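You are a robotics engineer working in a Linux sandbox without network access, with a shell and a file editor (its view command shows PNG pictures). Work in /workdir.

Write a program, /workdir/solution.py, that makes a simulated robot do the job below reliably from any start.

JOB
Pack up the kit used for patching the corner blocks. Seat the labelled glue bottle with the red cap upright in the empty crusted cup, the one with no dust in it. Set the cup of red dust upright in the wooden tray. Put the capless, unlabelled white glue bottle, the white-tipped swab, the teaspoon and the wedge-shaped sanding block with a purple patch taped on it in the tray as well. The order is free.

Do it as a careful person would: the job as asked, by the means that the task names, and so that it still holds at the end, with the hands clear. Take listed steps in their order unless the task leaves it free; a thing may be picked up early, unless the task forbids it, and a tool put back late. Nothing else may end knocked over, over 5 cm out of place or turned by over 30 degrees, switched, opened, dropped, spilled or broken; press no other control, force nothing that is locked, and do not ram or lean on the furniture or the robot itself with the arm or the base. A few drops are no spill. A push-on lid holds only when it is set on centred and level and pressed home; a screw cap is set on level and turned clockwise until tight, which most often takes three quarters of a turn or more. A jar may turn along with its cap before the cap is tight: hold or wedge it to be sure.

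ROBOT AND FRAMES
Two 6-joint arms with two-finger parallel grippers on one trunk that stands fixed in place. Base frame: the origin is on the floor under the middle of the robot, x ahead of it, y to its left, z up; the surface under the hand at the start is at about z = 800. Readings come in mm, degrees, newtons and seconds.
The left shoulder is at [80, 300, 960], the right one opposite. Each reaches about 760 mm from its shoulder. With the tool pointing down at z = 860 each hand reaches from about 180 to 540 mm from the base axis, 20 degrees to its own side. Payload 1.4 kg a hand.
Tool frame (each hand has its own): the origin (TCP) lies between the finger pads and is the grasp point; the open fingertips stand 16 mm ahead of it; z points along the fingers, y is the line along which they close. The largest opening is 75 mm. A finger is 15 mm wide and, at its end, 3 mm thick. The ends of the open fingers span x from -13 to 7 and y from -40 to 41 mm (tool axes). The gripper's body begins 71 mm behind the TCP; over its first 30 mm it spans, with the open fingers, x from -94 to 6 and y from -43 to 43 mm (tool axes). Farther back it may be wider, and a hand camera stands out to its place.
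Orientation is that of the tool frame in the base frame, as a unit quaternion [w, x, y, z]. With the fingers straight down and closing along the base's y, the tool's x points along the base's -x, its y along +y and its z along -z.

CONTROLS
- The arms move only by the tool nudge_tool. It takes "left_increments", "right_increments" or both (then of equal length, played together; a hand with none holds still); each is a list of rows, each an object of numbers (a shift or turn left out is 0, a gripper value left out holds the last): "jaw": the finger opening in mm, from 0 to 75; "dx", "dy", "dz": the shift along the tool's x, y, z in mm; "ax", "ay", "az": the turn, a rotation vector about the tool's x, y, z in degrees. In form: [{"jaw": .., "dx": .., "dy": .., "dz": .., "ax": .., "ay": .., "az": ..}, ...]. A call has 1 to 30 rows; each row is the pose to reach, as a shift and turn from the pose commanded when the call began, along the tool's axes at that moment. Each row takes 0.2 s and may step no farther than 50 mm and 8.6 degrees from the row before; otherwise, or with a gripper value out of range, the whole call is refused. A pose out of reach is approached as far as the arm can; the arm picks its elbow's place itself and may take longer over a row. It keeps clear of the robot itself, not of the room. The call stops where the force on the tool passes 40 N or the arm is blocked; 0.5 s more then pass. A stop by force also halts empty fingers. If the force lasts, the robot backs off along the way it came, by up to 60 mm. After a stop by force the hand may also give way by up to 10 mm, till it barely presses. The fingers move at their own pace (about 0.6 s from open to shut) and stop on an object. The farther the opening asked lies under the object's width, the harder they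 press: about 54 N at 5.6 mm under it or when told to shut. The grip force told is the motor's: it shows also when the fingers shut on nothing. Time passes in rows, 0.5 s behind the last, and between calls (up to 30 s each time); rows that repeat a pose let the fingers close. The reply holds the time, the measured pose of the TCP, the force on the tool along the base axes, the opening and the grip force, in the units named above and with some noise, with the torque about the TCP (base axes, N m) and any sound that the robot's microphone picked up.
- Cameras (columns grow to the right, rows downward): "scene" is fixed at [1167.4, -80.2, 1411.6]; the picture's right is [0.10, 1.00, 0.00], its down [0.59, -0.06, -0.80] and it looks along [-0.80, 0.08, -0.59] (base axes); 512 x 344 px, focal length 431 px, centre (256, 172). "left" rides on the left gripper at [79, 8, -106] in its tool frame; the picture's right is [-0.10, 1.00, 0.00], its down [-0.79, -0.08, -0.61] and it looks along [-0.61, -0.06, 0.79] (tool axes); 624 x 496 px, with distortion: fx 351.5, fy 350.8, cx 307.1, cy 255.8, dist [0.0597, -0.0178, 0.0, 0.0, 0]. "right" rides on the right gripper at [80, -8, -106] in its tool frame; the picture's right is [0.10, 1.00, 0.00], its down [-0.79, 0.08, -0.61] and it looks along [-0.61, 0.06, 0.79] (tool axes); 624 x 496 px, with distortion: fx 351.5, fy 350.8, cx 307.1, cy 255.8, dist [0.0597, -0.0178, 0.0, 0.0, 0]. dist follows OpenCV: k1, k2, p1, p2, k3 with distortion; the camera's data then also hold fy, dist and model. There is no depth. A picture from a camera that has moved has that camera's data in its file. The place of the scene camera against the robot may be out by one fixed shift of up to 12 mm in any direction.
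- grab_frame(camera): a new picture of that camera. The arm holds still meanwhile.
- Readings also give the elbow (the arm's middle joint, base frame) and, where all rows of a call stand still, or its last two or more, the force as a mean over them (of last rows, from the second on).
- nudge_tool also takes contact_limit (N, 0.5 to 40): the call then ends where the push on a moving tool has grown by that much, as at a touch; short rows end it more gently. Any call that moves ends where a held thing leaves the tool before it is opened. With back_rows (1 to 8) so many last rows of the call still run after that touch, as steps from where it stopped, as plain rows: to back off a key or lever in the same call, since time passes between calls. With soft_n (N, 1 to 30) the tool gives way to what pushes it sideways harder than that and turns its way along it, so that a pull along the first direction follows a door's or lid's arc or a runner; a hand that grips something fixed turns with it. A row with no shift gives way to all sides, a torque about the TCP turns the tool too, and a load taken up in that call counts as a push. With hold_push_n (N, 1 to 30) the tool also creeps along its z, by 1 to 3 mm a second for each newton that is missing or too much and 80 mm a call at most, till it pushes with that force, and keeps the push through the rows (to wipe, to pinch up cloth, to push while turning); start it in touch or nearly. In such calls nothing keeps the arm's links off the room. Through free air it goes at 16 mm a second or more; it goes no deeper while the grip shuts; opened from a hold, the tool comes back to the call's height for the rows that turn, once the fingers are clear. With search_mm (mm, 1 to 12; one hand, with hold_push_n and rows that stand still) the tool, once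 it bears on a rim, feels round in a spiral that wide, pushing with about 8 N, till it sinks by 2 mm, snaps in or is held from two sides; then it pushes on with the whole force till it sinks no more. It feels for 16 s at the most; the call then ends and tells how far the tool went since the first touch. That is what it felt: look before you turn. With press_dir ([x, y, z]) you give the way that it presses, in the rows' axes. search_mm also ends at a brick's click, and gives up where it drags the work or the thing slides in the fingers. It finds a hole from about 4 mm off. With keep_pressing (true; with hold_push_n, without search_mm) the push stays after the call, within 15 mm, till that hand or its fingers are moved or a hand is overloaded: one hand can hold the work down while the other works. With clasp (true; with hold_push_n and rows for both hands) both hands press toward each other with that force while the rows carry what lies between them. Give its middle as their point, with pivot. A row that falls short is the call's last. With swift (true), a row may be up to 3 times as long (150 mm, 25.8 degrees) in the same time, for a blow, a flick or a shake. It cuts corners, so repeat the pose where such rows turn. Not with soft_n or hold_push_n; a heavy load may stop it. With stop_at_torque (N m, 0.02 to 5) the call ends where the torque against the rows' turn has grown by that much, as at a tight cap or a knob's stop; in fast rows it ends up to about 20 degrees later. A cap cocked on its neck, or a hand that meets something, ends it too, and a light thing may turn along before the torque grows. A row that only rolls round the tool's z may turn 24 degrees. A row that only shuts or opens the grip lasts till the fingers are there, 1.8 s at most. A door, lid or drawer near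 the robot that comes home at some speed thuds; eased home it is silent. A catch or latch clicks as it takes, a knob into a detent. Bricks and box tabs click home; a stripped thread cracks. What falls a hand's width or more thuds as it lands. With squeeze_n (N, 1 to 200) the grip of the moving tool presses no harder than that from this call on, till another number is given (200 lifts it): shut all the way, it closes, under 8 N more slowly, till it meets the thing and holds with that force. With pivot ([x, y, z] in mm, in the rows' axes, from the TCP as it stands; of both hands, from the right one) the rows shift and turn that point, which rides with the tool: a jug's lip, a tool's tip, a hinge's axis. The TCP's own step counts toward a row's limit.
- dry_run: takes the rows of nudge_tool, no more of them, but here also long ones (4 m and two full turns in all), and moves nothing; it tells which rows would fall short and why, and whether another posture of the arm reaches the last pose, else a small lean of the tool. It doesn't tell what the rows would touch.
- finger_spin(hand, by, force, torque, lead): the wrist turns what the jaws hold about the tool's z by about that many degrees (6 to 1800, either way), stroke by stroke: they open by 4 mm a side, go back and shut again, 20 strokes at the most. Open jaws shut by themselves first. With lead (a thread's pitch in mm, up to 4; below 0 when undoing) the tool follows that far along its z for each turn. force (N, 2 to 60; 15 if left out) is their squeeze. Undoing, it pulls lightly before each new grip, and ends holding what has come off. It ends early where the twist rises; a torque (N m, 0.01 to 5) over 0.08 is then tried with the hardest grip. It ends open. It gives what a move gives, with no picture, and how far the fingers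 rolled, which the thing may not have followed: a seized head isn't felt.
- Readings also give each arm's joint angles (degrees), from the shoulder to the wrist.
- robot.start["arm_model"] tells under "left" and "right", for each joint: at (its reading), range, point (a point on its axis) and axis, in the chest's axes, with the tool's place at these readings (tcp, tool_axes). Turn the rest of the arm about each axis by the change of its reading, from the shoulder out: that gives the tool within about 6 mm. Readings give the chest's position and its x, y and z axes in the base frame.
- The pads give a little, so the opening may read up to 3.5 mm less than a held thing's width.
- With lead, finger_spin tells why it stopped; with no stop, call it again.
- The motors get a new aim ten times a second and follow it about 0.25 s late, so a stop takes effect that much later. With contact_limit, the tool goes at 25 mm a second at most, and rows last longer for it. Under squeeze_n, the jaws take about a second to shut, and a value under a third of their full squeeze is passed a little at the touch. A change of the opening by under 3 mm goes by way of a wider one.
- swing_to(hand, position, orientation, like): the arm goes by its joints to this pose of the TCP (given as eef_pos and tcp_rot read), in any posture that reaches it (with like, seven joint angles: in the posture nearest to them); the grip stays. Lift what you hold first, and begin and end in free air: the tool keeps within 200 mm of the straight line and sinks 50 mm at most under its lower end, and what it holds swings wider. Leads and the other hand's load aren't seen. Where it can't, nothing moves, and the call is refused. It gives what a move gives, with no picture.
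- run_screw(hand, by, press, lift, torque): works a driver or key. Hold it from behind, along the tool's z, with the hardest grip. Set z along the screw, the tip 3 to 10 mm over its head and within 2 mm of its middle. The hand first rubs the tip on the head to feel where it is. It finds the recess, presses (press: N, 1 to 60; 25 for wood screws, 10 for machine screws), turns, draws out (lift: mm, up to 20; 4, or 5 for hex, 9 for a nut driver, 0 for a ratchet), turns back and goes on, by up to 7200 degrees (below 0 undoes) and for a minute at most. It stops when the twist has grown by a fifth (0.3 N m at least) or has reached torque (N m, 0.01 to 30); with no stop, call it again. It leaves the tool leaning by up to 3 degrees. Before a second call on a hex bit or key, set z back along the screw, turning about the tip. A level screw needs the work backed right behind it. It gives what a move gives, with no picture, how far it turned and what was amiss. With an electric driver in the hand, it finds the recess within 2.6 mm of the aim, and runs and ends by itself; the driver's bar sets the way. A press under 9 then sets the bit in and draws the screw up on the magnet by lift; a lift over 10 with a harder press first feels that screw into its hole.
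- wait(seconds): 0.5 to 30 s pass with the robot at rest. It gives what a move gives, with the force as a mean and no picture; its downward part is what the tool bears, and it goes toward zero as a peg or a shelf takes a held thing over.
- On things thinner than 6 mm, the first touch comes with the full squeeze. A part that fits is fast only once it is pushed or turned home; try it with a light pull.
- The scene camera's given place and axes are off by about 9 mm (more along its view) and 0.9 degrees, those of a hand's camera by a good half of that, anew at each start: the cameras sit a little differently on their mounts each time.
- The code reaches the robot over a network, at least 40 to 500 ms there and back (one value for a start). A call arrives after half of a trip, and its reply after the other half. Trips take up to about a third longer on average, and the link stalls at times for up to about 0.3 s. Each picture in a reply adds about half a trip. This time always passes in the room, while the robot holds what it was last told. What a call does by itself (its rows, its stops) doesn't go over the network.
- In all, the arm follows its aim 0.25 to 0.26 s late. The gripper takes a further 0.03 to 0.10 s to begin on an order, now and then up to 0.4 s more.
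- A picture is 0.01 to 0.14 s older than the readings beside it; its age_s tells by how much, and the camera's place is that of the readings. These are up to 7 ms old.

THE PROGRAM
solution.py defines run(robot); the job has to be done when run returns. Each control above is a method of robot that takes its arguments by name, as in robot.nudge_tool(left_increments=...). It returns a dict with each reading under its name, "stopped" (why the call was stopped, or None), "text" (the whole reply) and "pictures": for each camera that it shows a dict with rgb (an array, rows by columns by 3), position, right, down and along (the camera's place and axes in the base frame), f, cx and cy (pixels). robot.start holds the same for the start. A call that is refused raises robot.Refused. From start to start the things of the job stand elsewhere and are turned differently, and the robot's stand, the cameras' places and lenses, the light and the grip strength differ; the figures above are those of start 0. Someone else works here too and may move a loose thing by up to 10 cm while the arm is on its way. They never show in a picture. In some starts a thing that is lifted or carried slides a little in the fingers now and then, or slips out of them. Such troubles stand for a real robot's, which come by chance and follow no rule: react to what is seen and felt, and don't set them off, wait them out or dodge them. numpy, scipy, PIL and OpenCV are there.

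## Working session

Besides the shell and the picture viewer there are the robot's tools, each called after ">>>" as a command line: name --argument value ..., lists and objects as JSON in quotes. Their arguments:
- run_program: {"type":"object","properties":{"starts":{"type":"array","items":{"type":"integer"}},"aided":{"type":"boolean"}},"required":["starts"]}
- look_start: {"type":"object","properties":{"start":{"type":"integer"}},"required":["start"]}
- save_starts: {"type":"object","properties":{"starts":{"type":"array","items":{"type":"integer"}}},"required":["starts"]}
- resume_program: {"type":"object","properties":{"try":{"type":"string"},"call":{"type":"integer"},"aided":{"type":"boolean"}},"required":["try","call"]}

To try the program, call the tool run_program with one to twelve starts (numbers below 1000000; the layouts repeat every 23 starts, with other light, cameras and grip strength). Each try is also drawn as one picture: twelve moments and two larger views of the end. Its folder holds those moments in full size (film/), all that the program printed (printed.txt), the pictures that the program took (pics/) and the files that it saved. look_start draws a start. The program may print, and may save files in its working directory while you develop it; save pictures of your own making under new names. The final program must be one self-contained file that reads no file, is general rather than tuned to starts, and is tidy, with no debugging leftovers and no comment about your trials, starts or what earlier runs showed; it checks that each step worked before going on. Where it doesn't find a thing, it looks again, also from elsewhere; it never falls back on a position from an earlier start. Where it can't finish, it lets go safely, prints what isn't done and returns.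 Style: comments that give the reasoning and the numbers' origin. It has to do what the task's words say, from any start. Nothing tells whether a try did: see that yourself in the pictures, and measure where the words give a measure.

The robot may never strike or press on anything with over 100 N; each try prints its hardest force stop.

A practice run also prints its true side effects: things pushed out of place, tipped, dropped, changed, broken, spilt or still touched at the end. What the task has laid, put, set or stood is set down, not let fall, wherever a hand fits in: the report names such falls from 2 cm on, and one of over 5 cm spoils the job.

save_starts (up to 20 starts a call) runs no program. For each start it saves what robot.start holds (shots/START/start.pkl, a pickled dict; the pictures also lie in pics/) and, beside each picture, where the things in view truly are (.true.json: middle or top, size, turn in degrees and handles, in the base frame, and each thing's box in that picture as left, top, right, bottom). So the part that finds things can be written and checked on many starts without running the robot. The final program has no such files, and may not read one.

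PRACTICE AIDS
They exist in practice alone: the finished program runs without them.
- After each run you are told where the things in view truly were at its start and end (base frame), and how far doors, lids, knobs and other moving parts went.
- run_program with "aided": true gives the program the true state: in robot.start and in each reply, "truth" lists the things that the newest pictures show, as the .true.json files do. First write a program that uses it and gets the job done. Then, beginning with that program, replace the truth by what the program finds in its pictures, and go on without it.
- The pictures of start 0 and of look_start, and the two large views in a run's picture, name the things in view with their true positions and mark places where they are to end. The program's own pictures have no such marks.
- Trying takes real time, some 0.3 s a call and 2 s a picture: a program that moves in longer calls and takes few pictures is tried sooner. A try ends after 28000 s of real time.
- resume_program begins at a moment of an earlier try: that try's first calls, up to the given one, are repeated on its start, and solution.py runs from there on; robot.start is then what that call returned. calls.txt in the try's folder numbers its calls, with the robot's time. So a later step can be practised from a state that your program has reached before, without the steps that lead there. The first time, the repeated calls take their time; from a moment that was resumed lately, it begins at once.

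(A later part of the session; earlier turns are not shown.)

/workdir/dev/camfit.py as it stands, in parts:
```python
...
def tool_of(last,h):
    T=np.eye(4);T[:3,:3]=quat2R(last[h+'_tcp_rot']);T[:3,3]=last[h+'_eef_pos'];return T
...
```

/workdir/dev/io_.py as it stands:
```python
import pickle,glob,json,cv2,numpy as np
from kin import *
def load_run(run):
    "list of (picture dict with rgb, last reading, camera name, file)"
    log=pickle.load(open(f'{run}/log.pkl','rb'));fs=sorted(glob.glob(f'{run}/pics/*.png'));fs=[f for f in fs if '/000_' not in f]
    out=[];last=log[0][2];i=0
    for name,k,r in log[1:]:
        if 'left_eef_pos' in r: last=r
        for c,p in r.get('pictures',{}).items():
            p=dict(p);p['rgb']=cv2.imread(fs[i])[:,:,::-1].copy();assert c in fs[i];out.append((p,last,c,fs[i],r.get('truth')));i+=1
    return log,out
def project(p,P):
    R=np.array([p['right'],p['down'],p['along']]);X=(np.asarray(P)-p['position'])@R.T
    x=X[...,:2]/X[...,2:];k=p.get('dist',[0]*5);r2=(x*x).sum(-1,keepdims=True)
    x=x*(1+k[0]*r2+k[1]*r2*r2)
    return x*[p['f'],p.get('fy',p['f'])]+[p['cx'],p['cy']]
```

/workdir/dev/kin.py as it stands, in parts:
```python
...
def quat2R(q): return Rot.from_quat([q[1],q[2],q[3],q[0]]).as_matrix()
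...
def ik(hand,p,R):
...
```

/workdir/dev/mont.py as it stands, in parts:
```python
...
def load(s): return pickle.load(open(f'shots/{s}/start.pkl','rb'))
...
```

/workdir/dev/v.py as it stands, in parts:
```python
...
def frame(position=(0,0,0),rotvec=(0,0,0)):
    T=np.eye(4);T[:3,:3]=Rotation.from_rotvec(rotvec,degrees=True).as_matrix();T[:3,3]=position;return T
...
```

View /workdir/view/s.png

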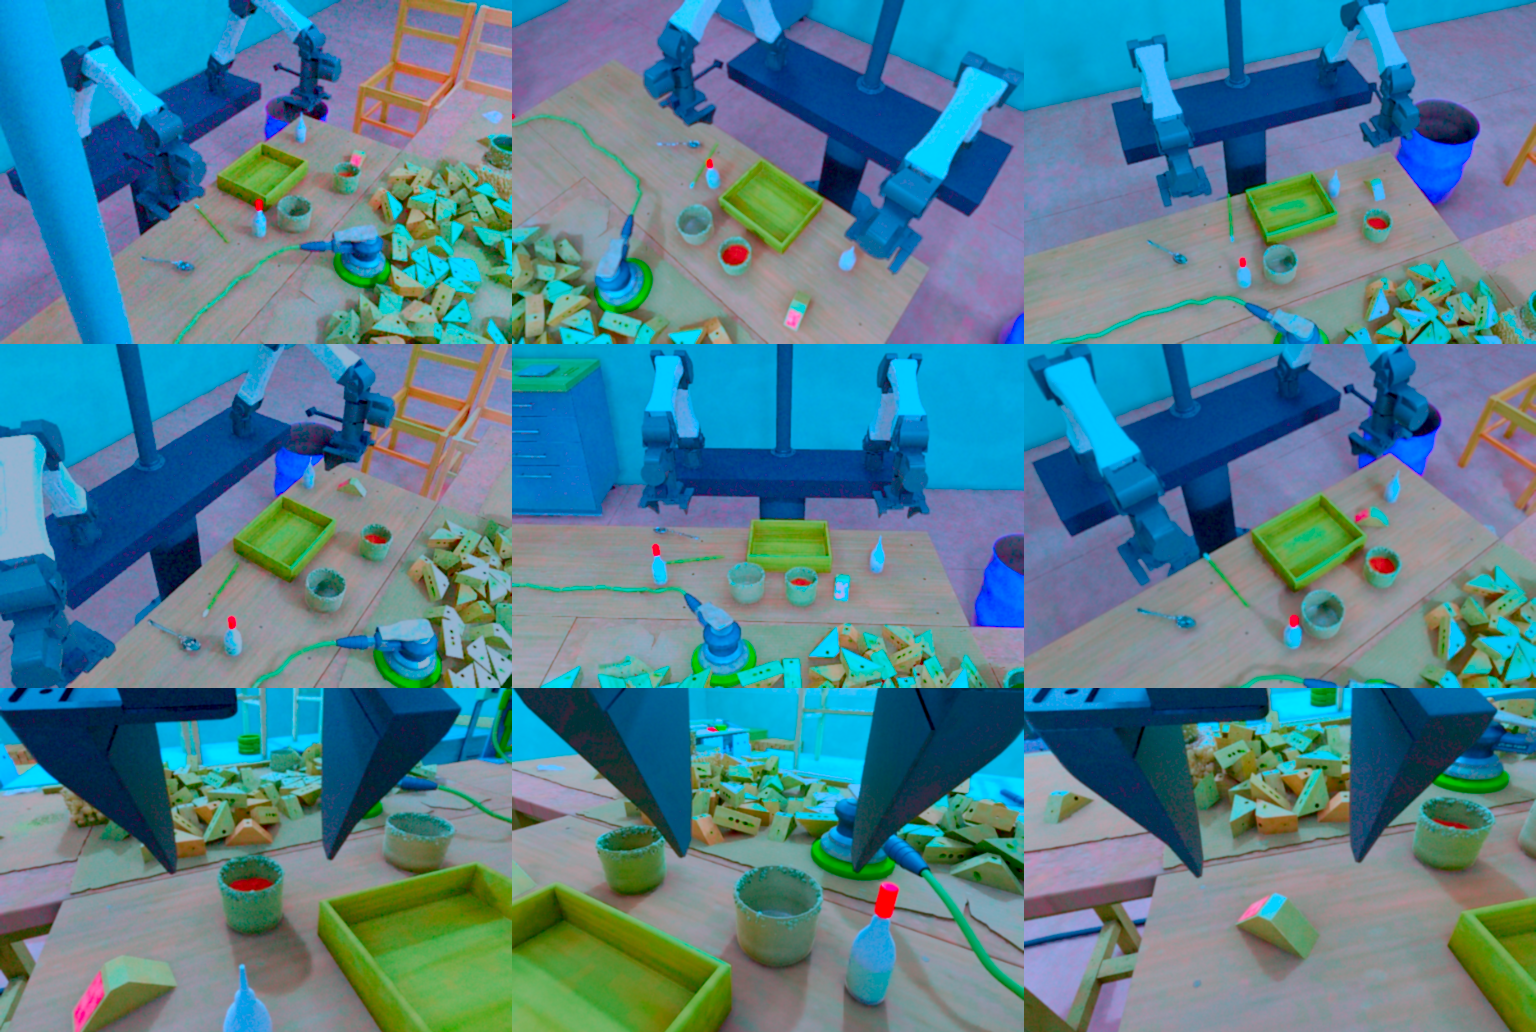

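```bash
cd /workdir; cat > /tmp/a.py <<'E'
import sys; sys.path.insert(0,'dev')
from camfit import *
import kin
np.set_printoptions(suppress=True,linewidth=200,precision=2)
I=[0,1,3,4,5,6]
for s in (21,3,14,11):
  log=pickle.load(open(f'runs/006_start{s}/log.pkl','rb'))
  for h in ('right','left'):
    cmd=tool_of(log[0][2],h);qp=np.array(log[0][2][h+'_joint angles']);L=[];D=[]
    for n,k,r in log[1:]:
        if n=='nudge_tool' and h+'_increments' in k:
            rows=k[h+'_increments'];Ts=[cmd]+[cmd@frame([w[a] for a in('dx','dy','dz')],[w[a] for a in('ax','ay','az')]) for w in rows];cmd=Ts[-1]
            qc=kin.ik(h,cmd[:3,3],cmd[:3,:3])[0];q2=kin.ik(h,Ts[-2][:3,3],Ts[-2][:3,:3])[0];p,R=np.array(r[h+'_eef_pos']),quat2R(r[h+'_tcp_rot']);q=kin.ik(h,p,R)[0]
            L.append((qc-q)[I]);D.append((qc-q2)[I])
    L=np.array(L);D=np.array(D)
    print(s,h,' | '.join('%5.2f(%.2f) %5.2f(%.2f)'%tuple(f(L[m,j]) if m.any() else np.nan for m in (D[:,j]>.7,D[:,j]<-.7) for f in (np.mean,np.std)) for j in range(6)))
    if s==3 and h=='right': print(np.c_[D[:,1:4],L[:,1:4]])
out=pickle.load(open('dev/col.pkl','rb'))
M=np.array([[1,0,0],[0,1,1],[0,1,-1.]])
for c in ('bench','tray','floor','cup','hollow','dust','bottle','cap','block','patch','stick','tip','steel'):
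  o=[]
  for cam in ('scene','hand'):
    X=np.vstack([r[c][np.random.choice(len(r[c]),60)] for r in out if c in r and (r['cam']=='scene')==(cam=='scene')])@M.T
    o.append(' '.join('[%5.2f %5.2f %5.2f]'%tuple(np.percentile(X[:,j],[7,50,93])) for j in range(3)))
  print('%-7s'%c,' || '.join(o))
E
python3 /tmp/a.py
```

```text
21 right  0.21(0.24)  0.21(0.11) |  0.62(0.46) -0.67(0.32) |  0.24(0.38) -0.45(0.76) |  0.22(0.25) -0.36(0.20) |  0.30(0.00)   nan(nan) |  0.39(0.05) -0.24(0.18)
21 left  0.24(0.13) -0.05(0.19) |  0.76(0.25) -0.52(0.33) |  0.40(0.32) -0.85(0.63) |  0.31(0.48) -0.40(0.23) |  0.48(0.00)  0.02(0.00) |  0.56(0.11) -0.25(0.23)
3 right  0.13(0.12) -0.20(0.03) |  0.84(0.26) -0.63(0.16) |  0.05(0.41) -0.67(0.32) |  0.35(0.28) -0.18(0.35) |   nan(nan) -0.66(0.00) |  0.28(0.00) -0.31(0.13)
[[ -0.36  -4.79   5.16  -0.64  -0.54   0.15]
 [ -4.75   1.78  -1.01  -0.49   0.46  -0.14]
 [ 10.04 -15.43   6.65   0.84  -0.54  -0.03]
 [  1.19  -0.1   -0.27   0.59  -0.48  -0.04]
 [ -1.89   3.    -0.61  -0.88   0.36  -0.15]
 [ -1.6    0.29  -0.31  -0.7   -0.26   0.11]
 [  8.01 -11.88   1.87   1.16  -1.3    0.53]
 [ -2.35   7.24 -10.4   -0.65   0.1   -0.26]
 [  3.4   -1.63  -6.77   0.75  -0.28  -0.64]
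 [  2.65  -7.85  10.2    0.94  -0.85   0.39]
 [  1.07   1.92  -7.98   1.28  -0.69   0.34]
 [  1.3   -4.77   7.12   0.85  -0.81   0.84]
 [  1.02  -0.02  -0.59   0.77  -0.5    0.28]
 [ -3.22   2.6   -0.06  -0.43   0.04   0.19]
 [  0.85  -1.39   1.15   0.38  -0.34   0.22]]
3 left  0.20(0.15) -0.18(0.00) |  0.68(0.34) -0.84(0.32) |  0.60(0.16) -0.90(0.38) |  0.63(0.29) -0.51(0.29) |  0.40(0.00) -0.42(0.00) |  0.48(0.15) -0.34(0.15)
14 right  0.22(0.09) -0.05(0.23) |  0.70(0.34) -0.79(0.19) |  0.33(0.44) -0.62(0.62) |  0.39(0.35) -0.17(0.34) |   nan(nan) -0.20(0.12) |  0.35(0.06) -0.27(0.28)
14 left  0.30(0.08) -0.45(0.00) |  0.53(0.08) -0.38(0.39) |  0.21(0.56) -0.28(0.28) |  0.18(0.12) -0.36(0.57) |   nan(nan) -0.60(0.00) |  0.48(0.05) -0.35(0.09)
11 right  0.23(0.17) -0.20(0.24) |  0.67(0.42) -0.86(0.19) |  0.55(0.21) -0.59(0.71) |  0.57(0.52) -0.47(0.10) |   nan(nan) -0.25(0.17) |  0.37(0.03) -0.34(0.33)
11 left  0.07(0.31) -0.43(0.07) |  0.54(0.28) -0.59(0.57) |  0.28(0.52) -0.43(0.80) |  0.34(0.22) -0.36(0.43) |   nan(nan) -0.38(0.05) |  0.46(0.03) -0.46(0.15)
bench   [-0.26 -0.00  0.11] [-0.03  0.00  0.28] [-0.08 -0.00  0.02] || [-0.40 -0.00  0.12] [-0.04 -0.00  0.27] [-0.09 -0.00  0.02]
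tray    [-0.65 -0.04  0.18] [ 0.14  0.29  0.43] [-0.10 -0.08 -0.04] || [-0.91 -0.46  0.11] [ 0.21  0.38  0.47] [-0.09 -0.06 -0.03]
floor   [-0.21  0.04  0.17] [ 0.22  0.27  0.33] [-0.10 -0.09 -0.07] || [-0.35  0.00  0.19] [ 0.19  0.27  0.32] [-0.10 -0.08 -0.05]
cup     [-0.72 -0.14  0.18] [-0.08 -0.01  0.25] [-0.07 -0.04  0.14] || [-0.88 -0.50 -0.20] [-0.03  0.10  0.22] [-0.07 -0.05 -0.00]
hollow  [-0.83 -0.23  0.10] [-0.09 -0.05  0.05] [-0.06 -0.04 -0.02] || [-0.77 -0.55 -0.22] [-0.07  0.02  0.08] [-0.07 -0.05 -0.03]
dust    [-0.80 -0.49 -0.35] [ 0.21  0.27  0.30] [ 0.11  0.16  0.17] || [-1.05 -0.85 -0.69] [ 0.14  0.26  0.33] [ 0.08  0.14  0.17]
bottle  [-0.04  0.31  0.49] [-0.29 -0.23 -0.13] [-0.05 -0.02  0.02] || [-0.54 -0.06  0.30] [-0.28 -0.21 -0.04] [-0.05 -0.02  0.07]
cap     [-0.55 -0.32 -0.05] [ 0.21  0.59  0.90] [ 0.26  0.58  0.83] || [-1.06 -0.86  0.14] [ 0.09  0.85  0.97] [ 0.23  0.71  0.83]
block   [-0.19  0.26  0.40] [-0.16  0.01  0.11] [-0.10 -0.03  0.15] || [-0.56 -0.01  0.34] [-0.09  0.05  0.19] [-0.07 -0.02  0.17]
patch   [-0.25  0.19  0.38] [-0.13 -0.03  0.05] [ 0.01  0.13  0.19] || [-0.23  0.02  0.31] [-0.07 -0.02  0.03] [ 0.07  0.16  0.19]
stick   [-0.12 -0.00  0.10] [ 0.13  0.20  0.25] [-0.14 -0.11 -0.07] || [-0.56  0.06  0.18] [ 0.23  0.33  0.40] [-0.24 -0.21 -0.12]
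tip     [ 0.14  0.33  0.46] [-0.23 -0.16 -0.09] [-0.08 -0.06 -0.04] || [-0.14  0.35  0.45] [-0.23 -0.15  0.03] [-0.10 -0.07 -0.04]
steel   [-0.55 -0.21  0.11] [-0.22 -0.14 -0.05] [-0.05 -0.02 -0.00] || [-0.59 -0.28  0.12] [-0.20 -0.12 -0.02] [-0.06 -0.03 -0.00]
```

```bash
cd /workdir && ls -la . dev runs && cat dev/kin.py && cat dev/mv.py && cat solution.py
```

```text
.:
total 36
drwxr-xr-x  8 agent agent 4096 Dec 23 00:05 .
drwxr-xr-x 22 root  root  4096 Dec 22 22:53 ..
drwxr-xr-x  3 agent agent 4096 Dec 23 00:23 dev
drwxr-xr-x  2 agent agent 4096 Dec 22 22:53 pics
drwxr-xr-x  9 agent agent 4096 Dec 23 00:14 runs
drwxr-xr-x 42 agent agent 4096 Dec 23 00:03 shots
-rw-r--r--  1 agent agent 1656 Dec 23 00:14 solution.py
drwxr-xr-x  3 agent agent 4096 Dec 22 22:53 start0
drwxr-xr-x  2 agent agent 4096 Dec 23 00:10 view

dev:
total 5316
drwxr-xr-x 3 agent agent    4096 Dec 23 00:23 .
drwxr-xr-x 8 agent agent    4096 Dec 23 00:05 ..
drwxr-xr-x 2 agent agent    4096 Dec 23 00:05 __pycache__
-rw-r--r-- 1 agent agent    3784 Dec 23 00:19 camfit.py
-rw-r--r-- 1 agent agent 5381513 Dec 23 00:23 col.pkl
-rw-r--r-- 1 agent agent    3343 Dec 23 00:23 colstat.py
-rw-r--r-- 1 agent agent     963 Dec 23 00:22 fitshots.py
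-rw-r--r-- 1 agent agent     850 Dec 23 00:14 io_.py
-rw-r--r-- 1 agent agent    3116 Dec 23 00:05 kin.py
-rw-r--r-- 1 agent agent     468 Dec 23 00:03 mont.py
-rw-r--r-- 1 agent agent    1889 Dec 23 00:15 mv.py
-rw-r--r-- 1 agent agent     941 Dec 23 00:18 ov.py
-rw-r--r-- 1 agent agent    3033 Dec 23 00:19 shapefit.py
-rw-r--r-- 1 agent agent     995 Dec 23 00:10 sheet.py
-rw-r--r-- 1 agent agent    5744 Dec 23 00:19 v.py

runs:
total 36
drwxr-xr-x 9 agent agent 4096 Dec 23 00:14 .
drwxr-xr-x 8 agent agent 4096 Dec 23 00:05 ..
drwxr-xr-x 3 agent agent 4096 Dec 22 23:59 002_start1
drwxr-xr-x 4 agent agent 4096 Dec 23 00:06 004_start0
drwxr-xr-x 4 agent agent 4096 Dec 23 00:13 005_start10
drwxr-xr-x 4 agent agent 4096 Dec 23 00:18 006_start11
drwxr-xr-x 4 agent agent 4096 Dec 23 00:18 006_start14
drwxr-xr-x 4 agent agent 4096 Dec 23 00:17 006_start21
drwxr-xr-x 4 agent agent 4096 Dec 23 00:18 006_start3
import numpy as np, math
from scipy.spatial.transform import Rotation as Rot
SIDE={'left':1,'right':-1}
def rot(axis,deg): return Rot.from_rotvec(np.radians(deg)*np.asarray(axis,float)/np.linalg.norm(axis)).as_matrix()
def quat2R(q): return Rot.from_quat([q[1],q[2],q[3],q[0]]).as_matrix()
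def tool_R(head,tilt,roll=0):
    "fingers lean by tilt from straight down toward the heading; roll turns about the vertical-ish tool axis (ccw from above)"
    return rot([0,0,1],head)@rot([0,1,0],180-tilt)@rot([0,0,1],-roll)
def heading(hand,p): return math.degrees(math.atan2(p[1]-300*SIDE[hand],p[0]-60))
def fk_model(m,q):
    R=np.eye(3);t=np.zeros(3)
    for i in range(7):
        a=np.array(m['axis'][i]);
        if not a.any(): continue
        Ri=rot(a,q[i]-m['at'][i]);p=np.array(m['point'][i])
        t=t+R@(p-Ri@p);R=R@Ri
    return R@np.array(m['tcp'])+t+[0,0,960],R@np.array(m['tool_axes']).T
def fk(hand,q,full=False):
    s=SIDE[hand]
    R=rot([0,0,1],-s*q[0]);p=np.array([60,300*s,960.])+R@[20,0,0];P=[p]
    R=R@rot([0,1,0],q[1]);p=p+R@[0,0,264];P.append(p)
    R=R@rot([0,1,0],q[3]);p=p+R@[-60,0,245];P.append(p)
    R=R@rot([0,1,0],q[4]);p=p+R@[0,0,73.8];P.append(p)
    R=R@rot([-s,0,0],q[5]-90)
    R=R@rot([0,0,-s],q[6])
    p=p+R@[44,0,166.5]
    return (p,R,P) if full else (p,R)
LIM=np.array([[-148,173],[-88,118],[0,0],[2,175],[-88,88],[2,178],[-118,118]])
def ik(hand,p,R):
    "returns joints, wrist distance"
    s=SIDE[hand];w=np.asarray(p)-R@[44,0,166.5]-[60,300*s,960]
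    az=math.atan2(w[1],w[0]);Rz=rot([0,0,1],math.degrees(az));L=Rz.T@R;w=Rz.T@w
    z=L[:,2];pitch=math.atan2(z[0],z[2])%(2*math.pi);b=math.asin(np.clip(z[1],-1,1))
    M=(rot([0,1,0],math.degrees(pitch))@rot([-1,0,0],math.degrees(b))).T@L
    roll=math.degrees(math.atan2(M[1,0],M[0,0]))
    x=w[0]-20-73.8*math.sin(pitch);h=w[2]-73.8*math.cos(pitch);d=math.hypot(x,h);l1,l2=264,252.24
    c=np.clip((d*d-l1*l1-l2*l2)/(2*l1*l2),-1,1);e=math.acos(c)
    q2=math.atan2(x,h)-math.atan2(l2*math.sin(e),l1+l2*math.cos(e))
    q4=math.degrees(e)+13.76;q2=math.degrees(q2)
    return np.array([-s*math.degrees(az),q2,0,q4,math.degrees(pitch)-q2-q4,90+s*math.degrees(b),-s*roll]),d
def ok(hand,p,R,dmax=510,m=2):
    q,d=ik(hand,p,R)
    idx=[0,1,3,4,5,6]
    return d<=dmax and all(LIM[i,0]+m<=q[i]<=LIM[i,1]-m for i in idx)
if __name__=='__main__':
    import pickle
    for s in (0,5):
        d=pickle.load(open(f'shots/{s}/start.pkl','rb'))
        for h in SIDE:
            q=d[h+'_joint angles'];p,R=fk(h,q)
            print(p.round(1),d[h+'_eef_pos'],Rot.from_matrix(R.T@quat2R(d[h+'_tcp_rot'])).as_rotvec(degrees=True).round(2))
            q=np.array([20,40,0,70,30,60,50.]);p,R=fk(h,q);p2,R2=fk_model(d['arm_model'][h],q)
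            print('  ',(p-p2).round(1),Rot.from_matrix(R.T@R2).as_rotvec(degrees=True).round(2),ik(h,p,R))
    for z in (815,850,900,950,1000,1050,1100):
        out=[]
        for t in (0,10,20,30,40,50,60,70):
            r=[r for r in range(100,800,5) if ok('left',[60+r,300,z],tool_R(0,t))]
            out.append(f'{t}:{r[0]}-{r[-1]}' if r else f'{t}:-')
        print(z,' '.join(out))
import numpy as np, math, pickle
from kin import *
class Dev:
    verbose=False
    def __init__(s,robot):
        s.robot=robot;s.last=robot.start;s.log=[('start',{},s.strip(robot.start))]
        s.cmd={h:s.pose(h) for h in SIDE}
    def strip(s,r):
        r=dict(r); r['pictures']={c:{k:v for k,v in p.items() if k!='rgb'} for c,p in r.get('pictures',{}).items()};return r
    def call(s,name,**k):
        r=getattr(s.robot,name)(**k)
        s.log.append((name,k,s.strip(r)))
        if 'left_eef_pos' in r: s.last=r
        return r
    def save(s): pickle.dump(s.log,open('log.pkl','wb'))
    def pose(s,h): return np.array(s.last[h+'_eef_pos'],float),quat2R(s.last[h+'_tcp_rot'])
    def move(s,h,p,R,jaw=None,step=35,turn=7,hold=0,**k):
        p0,R0=s.cmd[h];d=R0.T@(np.asarray(p,float)-p0);rv=Rot.from_matrix(R0.T@R).as_rotvec(degrees=True)
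        n=max(1,math.ceil(np.linalg.norm(d)/step),math.ceil(np.linalg.norm(rv)/turn))
        if n+hold>30:
            s.move(h,p0+R0@d/2,R0@Rot.from_rotvec(rv/2,degrees=True).as_matrix(),jaw,step,turn,0,**k)
            return s.move(h,p,R,jaw,step,turn,hold,**k)
        rows=[]
        for i in list(range(1,n+1))+[n]*hold:
            v=np.r_[d,rv]*i/n;row=dict(zip(('dx','dy','dz','ax','ay','az'),map(float,v)))
            if jaw is not None: row['jaw']=float(jaw)
            rows.append(row)
        r=s.call('nudge_tool',**{h+'_increments':rows},**k)
        s.cmd[h]=(np.asarray(p,float),R)
        pm,Rm=s.pose(h)
        if s.verbose: print(h,'t',r['clock'],'cmd',np.round(p,1),'err',(pm-p).round(1),Rot.from_matrix(Rm@R.T).as_rotvec(degrees=True).round(1),'F',r[h+'_force'],'open',r[h+'_opening'],r[h+'_grip_force'],r['stopped'],list(r.get('pictures',{})))
        return r
    def grab(s,c): return s.call('grab_frame',camera=c)
def truth(r):
    return {t['name']:t for t in r['truth'] if 'size' in t and 'centre' in t}
import sys; sys.path.insert(0,'/workdir/dev')
from mv import *
def run(robot):
    d=Dev(robot)
    for h in SIDE:
        d.cmd[h]=d.pose(h)
        p,R=d.cmd[h];d.move(h,p+[0,0,70],R)
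        d.move(h,[300,430*SIDE[h],1020],tool_R(28*SIDE[h],20))
    T=truth(robot.start);T.update(truth(d.grab('scene')))
    def look(h,name,back,z,tilt,roll=0,jaw=75):
        if name not in T: return
        c=np.array(T[name]['centre']);hd=heading(h,c);R=tool_R(hd,tilt,roll)
        u=np.array([math.cos(math.radians(hd+roll)),math.sin(math.radians(hd+roll)),0])
        p=c-u*back;p[2]=z
        while not ok(h,p,R,505,4) and tilt<60: tilt+=3;R=tool_R(hd,tilt,roll)
        if not ok(h,p,R,505,4): return
        d.move(h,p,R,jaw=jaw);d.grab(h)
    h='right'
    look(h,'teaspoon',40,990,5);look(h,'teaspoon',20,940,0,40);look(h,'glue swab',20,940,0,-40);look(h,'glue swab',20,990,10,jaw=0)
    look(h,'labelled thin-glue bottle',90,960,15);look(h,'labelled thin-glue bottle',50,940,40);look(h,'labelled thin-glue bottle',20,935,45)
    look(h,'bottle cup',120,970,25);look(h,'bottle cup',50,950,40);look(h,'wooden tray',60,1000,15);look(h,'wooden tray',30,950,15,45)
    d.move(h,[400,-200,1000],tool_R(15,25));d.move(h,[300,430*SIDE[h],1020],tool_R(28*SIDE[h],20))
    h='left'
    look(h,'bare thin-glue bottle',90,990,5);look(h,'bare thin-glue bottle',40,940,15);look(h,'taped sanding block',80,970,15);look(h,'taped sanding block',30,940,5,50)
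    look(h,'taped sanding block',30,940,5,-50)
    look(h,'red dust cup',150,990,25);look(h,'red dust cup',60,950,35);look(h,'wooden tray',60,1000,15);look(h,'wooden tray',30,950,15,-45)
    d.grab('scene');d.save()
```

```bash
cd /workdir && cat dev/v.py && cat dev/camfit.py && cat dev/io_.py dev/sheet.py dev/fitshots.py
```

```text
import math, cv2, numpy as np
from scipy.spatial import ConvexHull
from scipy.spatial.transform import Rotation
from scipy.ndimage import map_coordinates
BENCH=800.
def unit(v): return v/np.linalg.norm(v,axis=-1,keepdims=True)
def frame(position=(0,0,0),rotvec=(0,0,0)):
    T=np.eye(4);T[:3,:3]=Rotation.from_rotvec(rotvec,degrees=True).as_matrix();T[:3,3]=position;return T
def apply(T,P): return np.asarray(P)@T[:3,:3].T+T[:3,3]
inv=np.linalg.inv
class Part:
    def __init__(s,colour,points):
        s.colour=colour;s.points=np.array(points,float);h=ConvexHull(s.points)
        s.planes=np.unique(h.equations.round(5),axis=0)
        E=[]
        for i,(tri,nb) in enumerate(zip(h.simplices,h.neighbors)):
            for k in range(3):
                n1,n2=h.equations[i,:3],h.equations[nb[k],:3]
                if i<nb[k] and n1@n2<0.99999: E.append([s.points[tri[k-1]],s.points[tri[k-2]],n1,n2])
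        s.edges=np.array(E)
    def edge_samples(s,eye,spacing):
        a,b,n1,n2=s.edges.transpose(1,0,2)
        f1,f2=((eye-a)*n1).sum(1)>0,((eye-a)*n2).sum(1)>0
        seen=(f1!=f2)|(f1&((n1*n2).sum(1)<0.75))
        a,b=a[seen],b[seen];L=np.linalg.norm(b-a,axis=1);end=np.cumsum(L)
        at=np.arange(spacing/2,end[-1],spacing);i=np.searchsorted(end,at);t=(b-a)[i]/L[i,None]
        return b[i]-t*(end[i]-at)[:,None],t
    def hides(s,eye,P,margin=-0.4):
        d0=s.planes[:,:3]@eye+s.planes[:,3]-margin;d1=P@s.planes[:,:3].T+s.planes[:,3]-margin
        t=d0/np.where(abs(d0-d1)<1e-9,1e-9,d0-d1)
        return np.where(d1<d0,t,0).max(1).clip(0)<np.where(d1>=d0,t,1).min(1).clip(None,1)
def lathe(*rings,n=32):
    a=np.arange(n)*2*np.pi/n
    return np.vstack([np.c_[r*np.cos(a),r*np.sin(a),np.full(n,z)] for r,z in rings])
def along_x(P): return P[:,[2,0,1]]
def tray_walls(L=104.3,W=84.3,l=95.7,w=75.7,H=49.3):
    out=[]
    c=[(1,1),(-1,1),(-1,-1),(1,-1)]
    for i in range(4):
        out.append(Part('tray',[q for sx,sy in (c[i],c[i-1]) for q in ((sx*L,sy*W,1),(sx*L,sy*W,H),(sx*(l-.7),sy*(w-.7),8),(sx*l,sy*w,H))]))
    return out
BODY=[Part('bottle',lathe((12.5,0),(16.4,3),(16.4,49),(13.5,58),(9,66),(6.3,73))),Part('bottle',lathe((6.3,72),(5.8,81),n=16))]
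SHAPES={
 'tray':tray_walls(104.2,84,96.5,76.3,49),
 'empty cup':[Part('cup',lathe((35,0),(39.3,5),(40.3,61.7))),Part('hollow',lathe((38.3,60),(38.3,61.8)))],
 'dust cup':[Part('cup',lathe((30,0),(33.8,5),(34.6,63.7))),Part('hollow',lathe((32.7,62),(32.7,63.8)))],
 'capped bottle':BODY+[Part('cap',lathe((6,83.5),(6,107)))],
 'bare bottle':BODY+[Part('bottle',lathe((2.6,81),(1.3,104),n=12))],
 'block':[Part('block',[(sx*x,sy*15.3,z) for sx in(1,-1) for sy in (1,-1) for x,z in((41.7,0),(7,35.8))])],
 'swab':[Part('stick',along_x(lathe((2.1,-86),(2.1,68),n=12))+[0,0,3.5]),Part('tip',along_x(lathe((2.5,64.5),(4.1,70),(4.6,76),(3.7,82),(1,86),n=12))+[0,0,4.5])],
 'spoon':[Part('steel',np.vstack([lathe((1,9.7),n=24)*[22.5,14.2,1],lathe((.6,2),n=24)*[22.5,14.2,1]])+[48,0,0]),Part('steel',[(x,s*w,z+t) for x,w,z in((25,2,12),(-64,5,1),(-70,3,1)) for s in(1,-1) for t in (0,1)])],
}
NAMES={'wooden tray':'tray','bottle cup':'empty cup','red dust cup':'dust cup','labelled thin-glue bottle':'capped bottle','bare thin-glue bottle':'bare bottle','taped sanding block':'block','glue swab':'swab','teaspoon':'spoon'}
def finger(side,opening):
    return [(x,side*(opening/2+y),z) for x,y,z in((7,0,16),(7,3,16),(-8,0,16),(-8,3,16),(8,0,-60),(10,28,-60),(-88,0,-50),(-88,0,-60),(-88,22,-60))]
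def gripper(opening):
    return [Part('hand',finger(1,opening)),Part('hand',finger(-1,opening)),Part('hand',[(x,y,z) for x in(-94,8) for y in(-65,65) for z in(-58,-100)])]
class View:
    def __init__(s,p):
        s.rgb=p['rgb'];s.T=np.eye(4);s.T[:3]=np.c_[p['right'],p['down'],p['along'],p['position']]
        s.f=np.array([p['f'],p.get('fy',p['f'])]);s.c=np.array([p['cx'],p['cy']])-.5;s.k=p.get('dist',(0,0))[:2]
        L=np.log(cv2.GaussianBlur(s.rgb.astype(np.float32),(0,0),0.8)+8)
        s.F=np.dstack([L.mean(2),L[...,0]-L[...,1],L[...,1]-L[...,2]])
        G=s.F*[1,3,3];G[...,1:]=cv2.GaussianBlur(G[...,1:],(0,0),0.9)
        gx,gy=cv2.Sobel(G,-1,1,0)/8,cv2.Sobel(G,-1,0,1)/8
        s.S=np.dstack([(gx*gx).sum(2),(gx*gy).sum(2),(gy*gy).sum(2)]).astype(np.float32)
    def pixels(s,X):
        x=X[...,:2]/np.maximum(X[...,2:],1);r2=np.minimum((x*x).sum(-1,keepdims=True),2.5)
        return x*(1+s.k[0]*r2+s.k[1]*r2*r2)*s.f+s.c
    def inside(s,uv,m=3): return (uv>m).all(-1)&(uv<np.array(s.rgb.shape[1::-1])-1-m).all(-1)
    def sample(s,im,uv):
        out=cv2.remap(im,np.ascontiguousarray(uv.reshape(-1,uv.shape[-2],2),np.float32),None,cv2.INTER_LINEAR,borderMode=cv2.BORDER_REPLICATE)
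        return out.reshape(uv.shape[:-1]+im.shape[2:])
    def edge(s,uv,n):
        S=s.sample(s.S,uv);nx,ny=n[...,0],n[...,1]
        across=S[...,0]*nx*nx+2*S[...,1]*nx*ny+S[...,2]*ny*ny
        return (np.sqrt(abs(across))-np.sqrt(abs(S[...,0]+S[...,2]-across))).clip(0)
def visible_edges(view,Tc,things,blockers,px=4):
    "things: name -> pose; returns name -> (points, tangents) in the thing's frame"
    out={}
    for name,T in things.items():
        eye=apply(inv(T),Tc[:3,3]);sp=max(1.5,px*np.linalg.norm(eye)/view.f[0])*(2 if name=='tray' else 1)
        S=[p.edge_samples(eye,sp) for p in SHAPES[name]];P=np.vstack([a for a,b in S]);t=np.vstack([b for a,b in S])
        X=apply(inv(Tc)@T,P);keep=(X[:,2]>20)&view.inside(view.pixels(X));P,t=P[keep],t[keep]
        for parts,To,m in [(SHAPES[n],things[n],-0.4 if n==name else 1.5) for n in things]+blockers:
            M=inv(To)@T
            for part in parts:
                if len(P): k=~part.hides(apply(M,eye),apply(M,P),m);P,t=P[k],t[k]
        if len(P)>5: out[name]=(P,t)
    return out
from v import *
import v
from io_ import load_run,quat2R
import pickle,json
def tool_of(last,h):
    T=np.eye(4);T[:3,:3]=quat2R(last[h+'_tcp_rot']);T[:3,3]=last[h+'_eef_pos'];return T
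def true_things(tr):
    return {NAMES[t['name']]:frame((t['centre'][0],t['centre'][1],800),(0,0,t['yaw'])) for t in tr if t['name'] in NAMES and 'centre' in t and 'size' in t}
def normals(view,M,P,t):
    uv=view.pixels(apply(M,P));d=view.pixels(apply(M,P+t*.5))-uv;d/=np.linalg.norm(d,axis=1,keepdims=True)+1e-9
    return uv,d[:,::-1]*[1,-1]
def fit_camera(view,things,tool=None,opening=75,T0=None,skip=()):
    Tc=(view.T if T0 is None else T0).copy()
    def edges(Tc):
        bl=[(gripper(opening),Tc@inv(view.T)@tool,4)] if tool is not None else []
        E=visible_edges(view,Tc,things,bl);E={k:x for k,x in E.items() if k not in skip}
        if not E: return None,None,None
        return np.vstack([apply(things[n],P) for n,(P,t) in E.items()]),np.vstack([t@things[n][:3,:3].T for n,(P,t) in E.items()]),np.concatenate([[n]*len(P) for n,(P,t) in E.items()])
    P,t,who=edges(Tc)
    if P is None: return None
    if T0 is None:
        best=[]
        lim=6 if tool is not None else 2
        for rz in np.arange(-lim,lim+.1,1.5 if tool is not None else 1):
            M=frame(rotvec=(0,0,rz))@inv(Tc);uv,n=normals(view,M,P,t)
            g=np.arange(-lim,lim+.01,.35 if tool is not None else .15)
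            W=np.array([(a,b,0) for a in g for b in g]);Rs=Rotation.from_rotvec(W,degrees=True).as_matrix()
            X=np.einsum('kij,nj->kni',Rs,apply(M,P));e=view.edge(view.pixels(X),n);sc=(e/(e+.02)).mean(1);i=sc.argmax()
            best.append((sc[i],frame(rotvec=W[i])@M))
        Tc=inv(max(best,key=lambda b:b[0])[1])
    for W in (10,8,6,4,3,2.5,2,2) if tool is not None else (3,3,2,2,1.5):
        P,t,who=edges(Tc)
        if P is None: return None
        M=inv(Tc);uv,n=normals(view,M,P,t);o=np.arange(-W,W+.01,.25)
        tt=n[:,::-1]*[1,-1]
        e=sum(view.edge(uv[:,None]+o[None,:,None]*n[:,None]+k*tt[:,None],n[:,None]) for k in(-1.5,0,1.5))/3
        i=(e*np.exp(-.5*(o/W)**2)).argmax(1);ee=e[np.arange(len(e)),i];r=o[i];w=(ee/(ee+.02))**2*(i>0)*(i<len(o)-1)
        J=np.stack([((view.pixels(apply(inv(Tc@frame(d[:3],d[3:])),P))-uv)*n).sum(1)/.05 for d in np.eye(6)*.05],1)
        D=inv(view.T)@Tc;cur=np.r_[D[:3,3],Rotation.from_matrix(D[:3,:3]).as_rotvec(degrees=True)];Pr=np.diag(1/np.array([12,12,12,4,4,4.])**2)*3
        x=np.zeros(6)
        for it in range(4):
            ww=w/(1+((r-J@x)/(W/3))**2)
            H=J.T@(J*ww[:,None])+Pr;x=np.linalg.solve(H,J.T@(ww*r)-Pr@cur)
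        Tc=Tc@frame(x[:3],x[3:])
    return dict(T=Tc,H=H/3,sd=np.sqrt(np.diag(np.linalg.inv(H))*3),q=(w*(abs(r)<1)).mean(),P=P,t=t,who=who,r=r,w=w,n=n)
def draw(view,Tc,things,bl=[],scale=1):
    im=cv2.resize(view.rgb[:,:,::-1].copy(),None,fx=scale,fy=scale,interpolation=cv2.INTER_CUBIC)
    for n,(P,t) in visible_edges(view,Tc,things,bl).items():
        for u in (view.pixels(apply(inv(Tc)@things[n],P))+.5)*scale-.5: cv2.circle(im,(int(u[0]*16),int(u[1]*16)),12,(0,255,0),-1,cv2.LINE_AA,4)
    return im
if __name__=='__main__':
    import sys
    for run in sys.argv[1:]:
        log,pics=load_run(run);things={}
        for l in log[::-1]:
            if l[2].get('truth'): things.update(true_things(l[2]['truth']))
        res=[]
        for p,last,c,f,tr in pics:
            view=View(p);tool=tool_of(last,c) if c!='scene' else None
            r=fit_camera(view,things,tool,last.get(c+'_opening'))
            if r is None: continue
            r.update(f=f,cam=c,T0=view.T,tool=tool,q_=last.get(c+'_joint angles'),opening=last.get(c+'_opening'),p={k:x for k,x in p.items() if k!='rgb'});res.append(r)
        pickle.dump((things,res),open(run+'/fit.pkl','wb'))
import pickle,glob,json,cv2,numpy as np
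from kin import *
def load_run(run):
    "list of (picture dict with rgb, last reading, camera name, file)"
    log=pickle.load(open(f'{run}/log.pkl','rb'));fs=sorted(glob.glob(f'{run}/pics/*.png'));fs=[f for f in fs if '/000_' not in f]
    out=[];last=log[0][2];i=0
    for name,k,r in log[1:]:
        if 'left_eef_pos' in r: last=r
        for c,p in r.get('pictures',{}).items():
            p=dict(p);p['rgb']=cv2.imread(fs[i])[:,:,::-1].copy();assert c in fs[i];out.append((p,last,c,fs[i],r.get('truth')));i+=1
    return log,out
def project(p,P):
    R=np.array([p['right'],p['down'],p['along']]);X=(np.asarray(P)-p['position'])@R.T
    x=X[...,:2]/X[...,2:];k=p.get('dist',[0]*5);r2=(x*x).sum(-1,keepdims=True)
    x=x*(1+k[0]*r2+k[1]*r2*r2)
    return x*[p['f'],p.get('fy',p['f'])]+[p['cx'],p['cy']]
import sys,cv2,numpy as np,glob,os
def sheet(files,out,cols=3,scale=0.8,flip=True):
    ims=[]
    for f in files:
        im=cv2.imread(f) if isinstance(f,str) else f
        if flip and im.shape[1]==624: im=im[::-1,::-1]
        if im.shape[:2]!=(496,624):
            s=min(624/im.shape[1],496/im.shape[0]);im=cv2.resize(im,None,fx=s,fy=s,interpolation=cv2.INTER_CUBIC);c=np.zeros((496,624,3),np.uint8);c[:im.shape[0],:im.shape[1]]=im;im=c
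        im=cv2.resize(im,None,fx=scale,fy=scale,interpolation=cv2.INTER_AREA)
        if isinstance(f,str): cv2.putText(im,os.path.basename(f)[:-4],(4,16),0,0.55,(0,255,255),2)
        ims.append(im)
    while len(ims)%cols: ims.append(np.zeros_like(ims[0]))
    cv2.imwrite(out,np.vstack([np.hstack(ims[i:i+cols]) for i in range(0,len(ims),cols)]))
if __name__=='__main__':
    run=sys.argv[1];cols=int(sys.argv[2]);sc=float(sys.argv[3])
    fs=[glob.glob(f'{run}/pics/{int(n):03d}_*.png')[0] for n in sys.argv[4:]]
    sheet(fs,'view/s.png',cols,sc)
import sys; sys.path.insert(0,'dev')
from camfit import *
import os
def shot_things(s):
    tr=[]
    for s2 in (s%23,s%23+23,s):
      for c in ('scene','left','right'):
        f=f'shots/{s2}/pics/000_{c}.true.json'
        if os.path.exists(f): tr+=json.load(open(f))['things']
    T=true_things(tr)
    if 'empty cup' not in T: T['empty cup']=frame(T['tray'][:3,3]+[170,-100,0],(0,0,-90))
    return T
if __name__=='__main__':
  for s in range(int(sys.argv[1]),int(sys.argv[2])):
    d=pickle.load(open(f'shots/{s}/start.pkl','rb'));things=shot_things(s);res=[]
    for c,p in d['pictures'].items():
        view=View(p);tool=tool_of(d,c) if c!='scene' else None
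        if c!='scene': continue
        r=fit_camera(view,things,tool,75)
        r.update(f=f'shots/{s}/pics/000_{c}.png',cam=c,T0=view.T,tool=tool,p={k:x for k,x in p.items() if k!='rgb'});res.append(r)
        D=inv(view.T)@r['T']
    pickle.dump((things,res),open(f'shots/{s}/fit.pkl','wb'))
```

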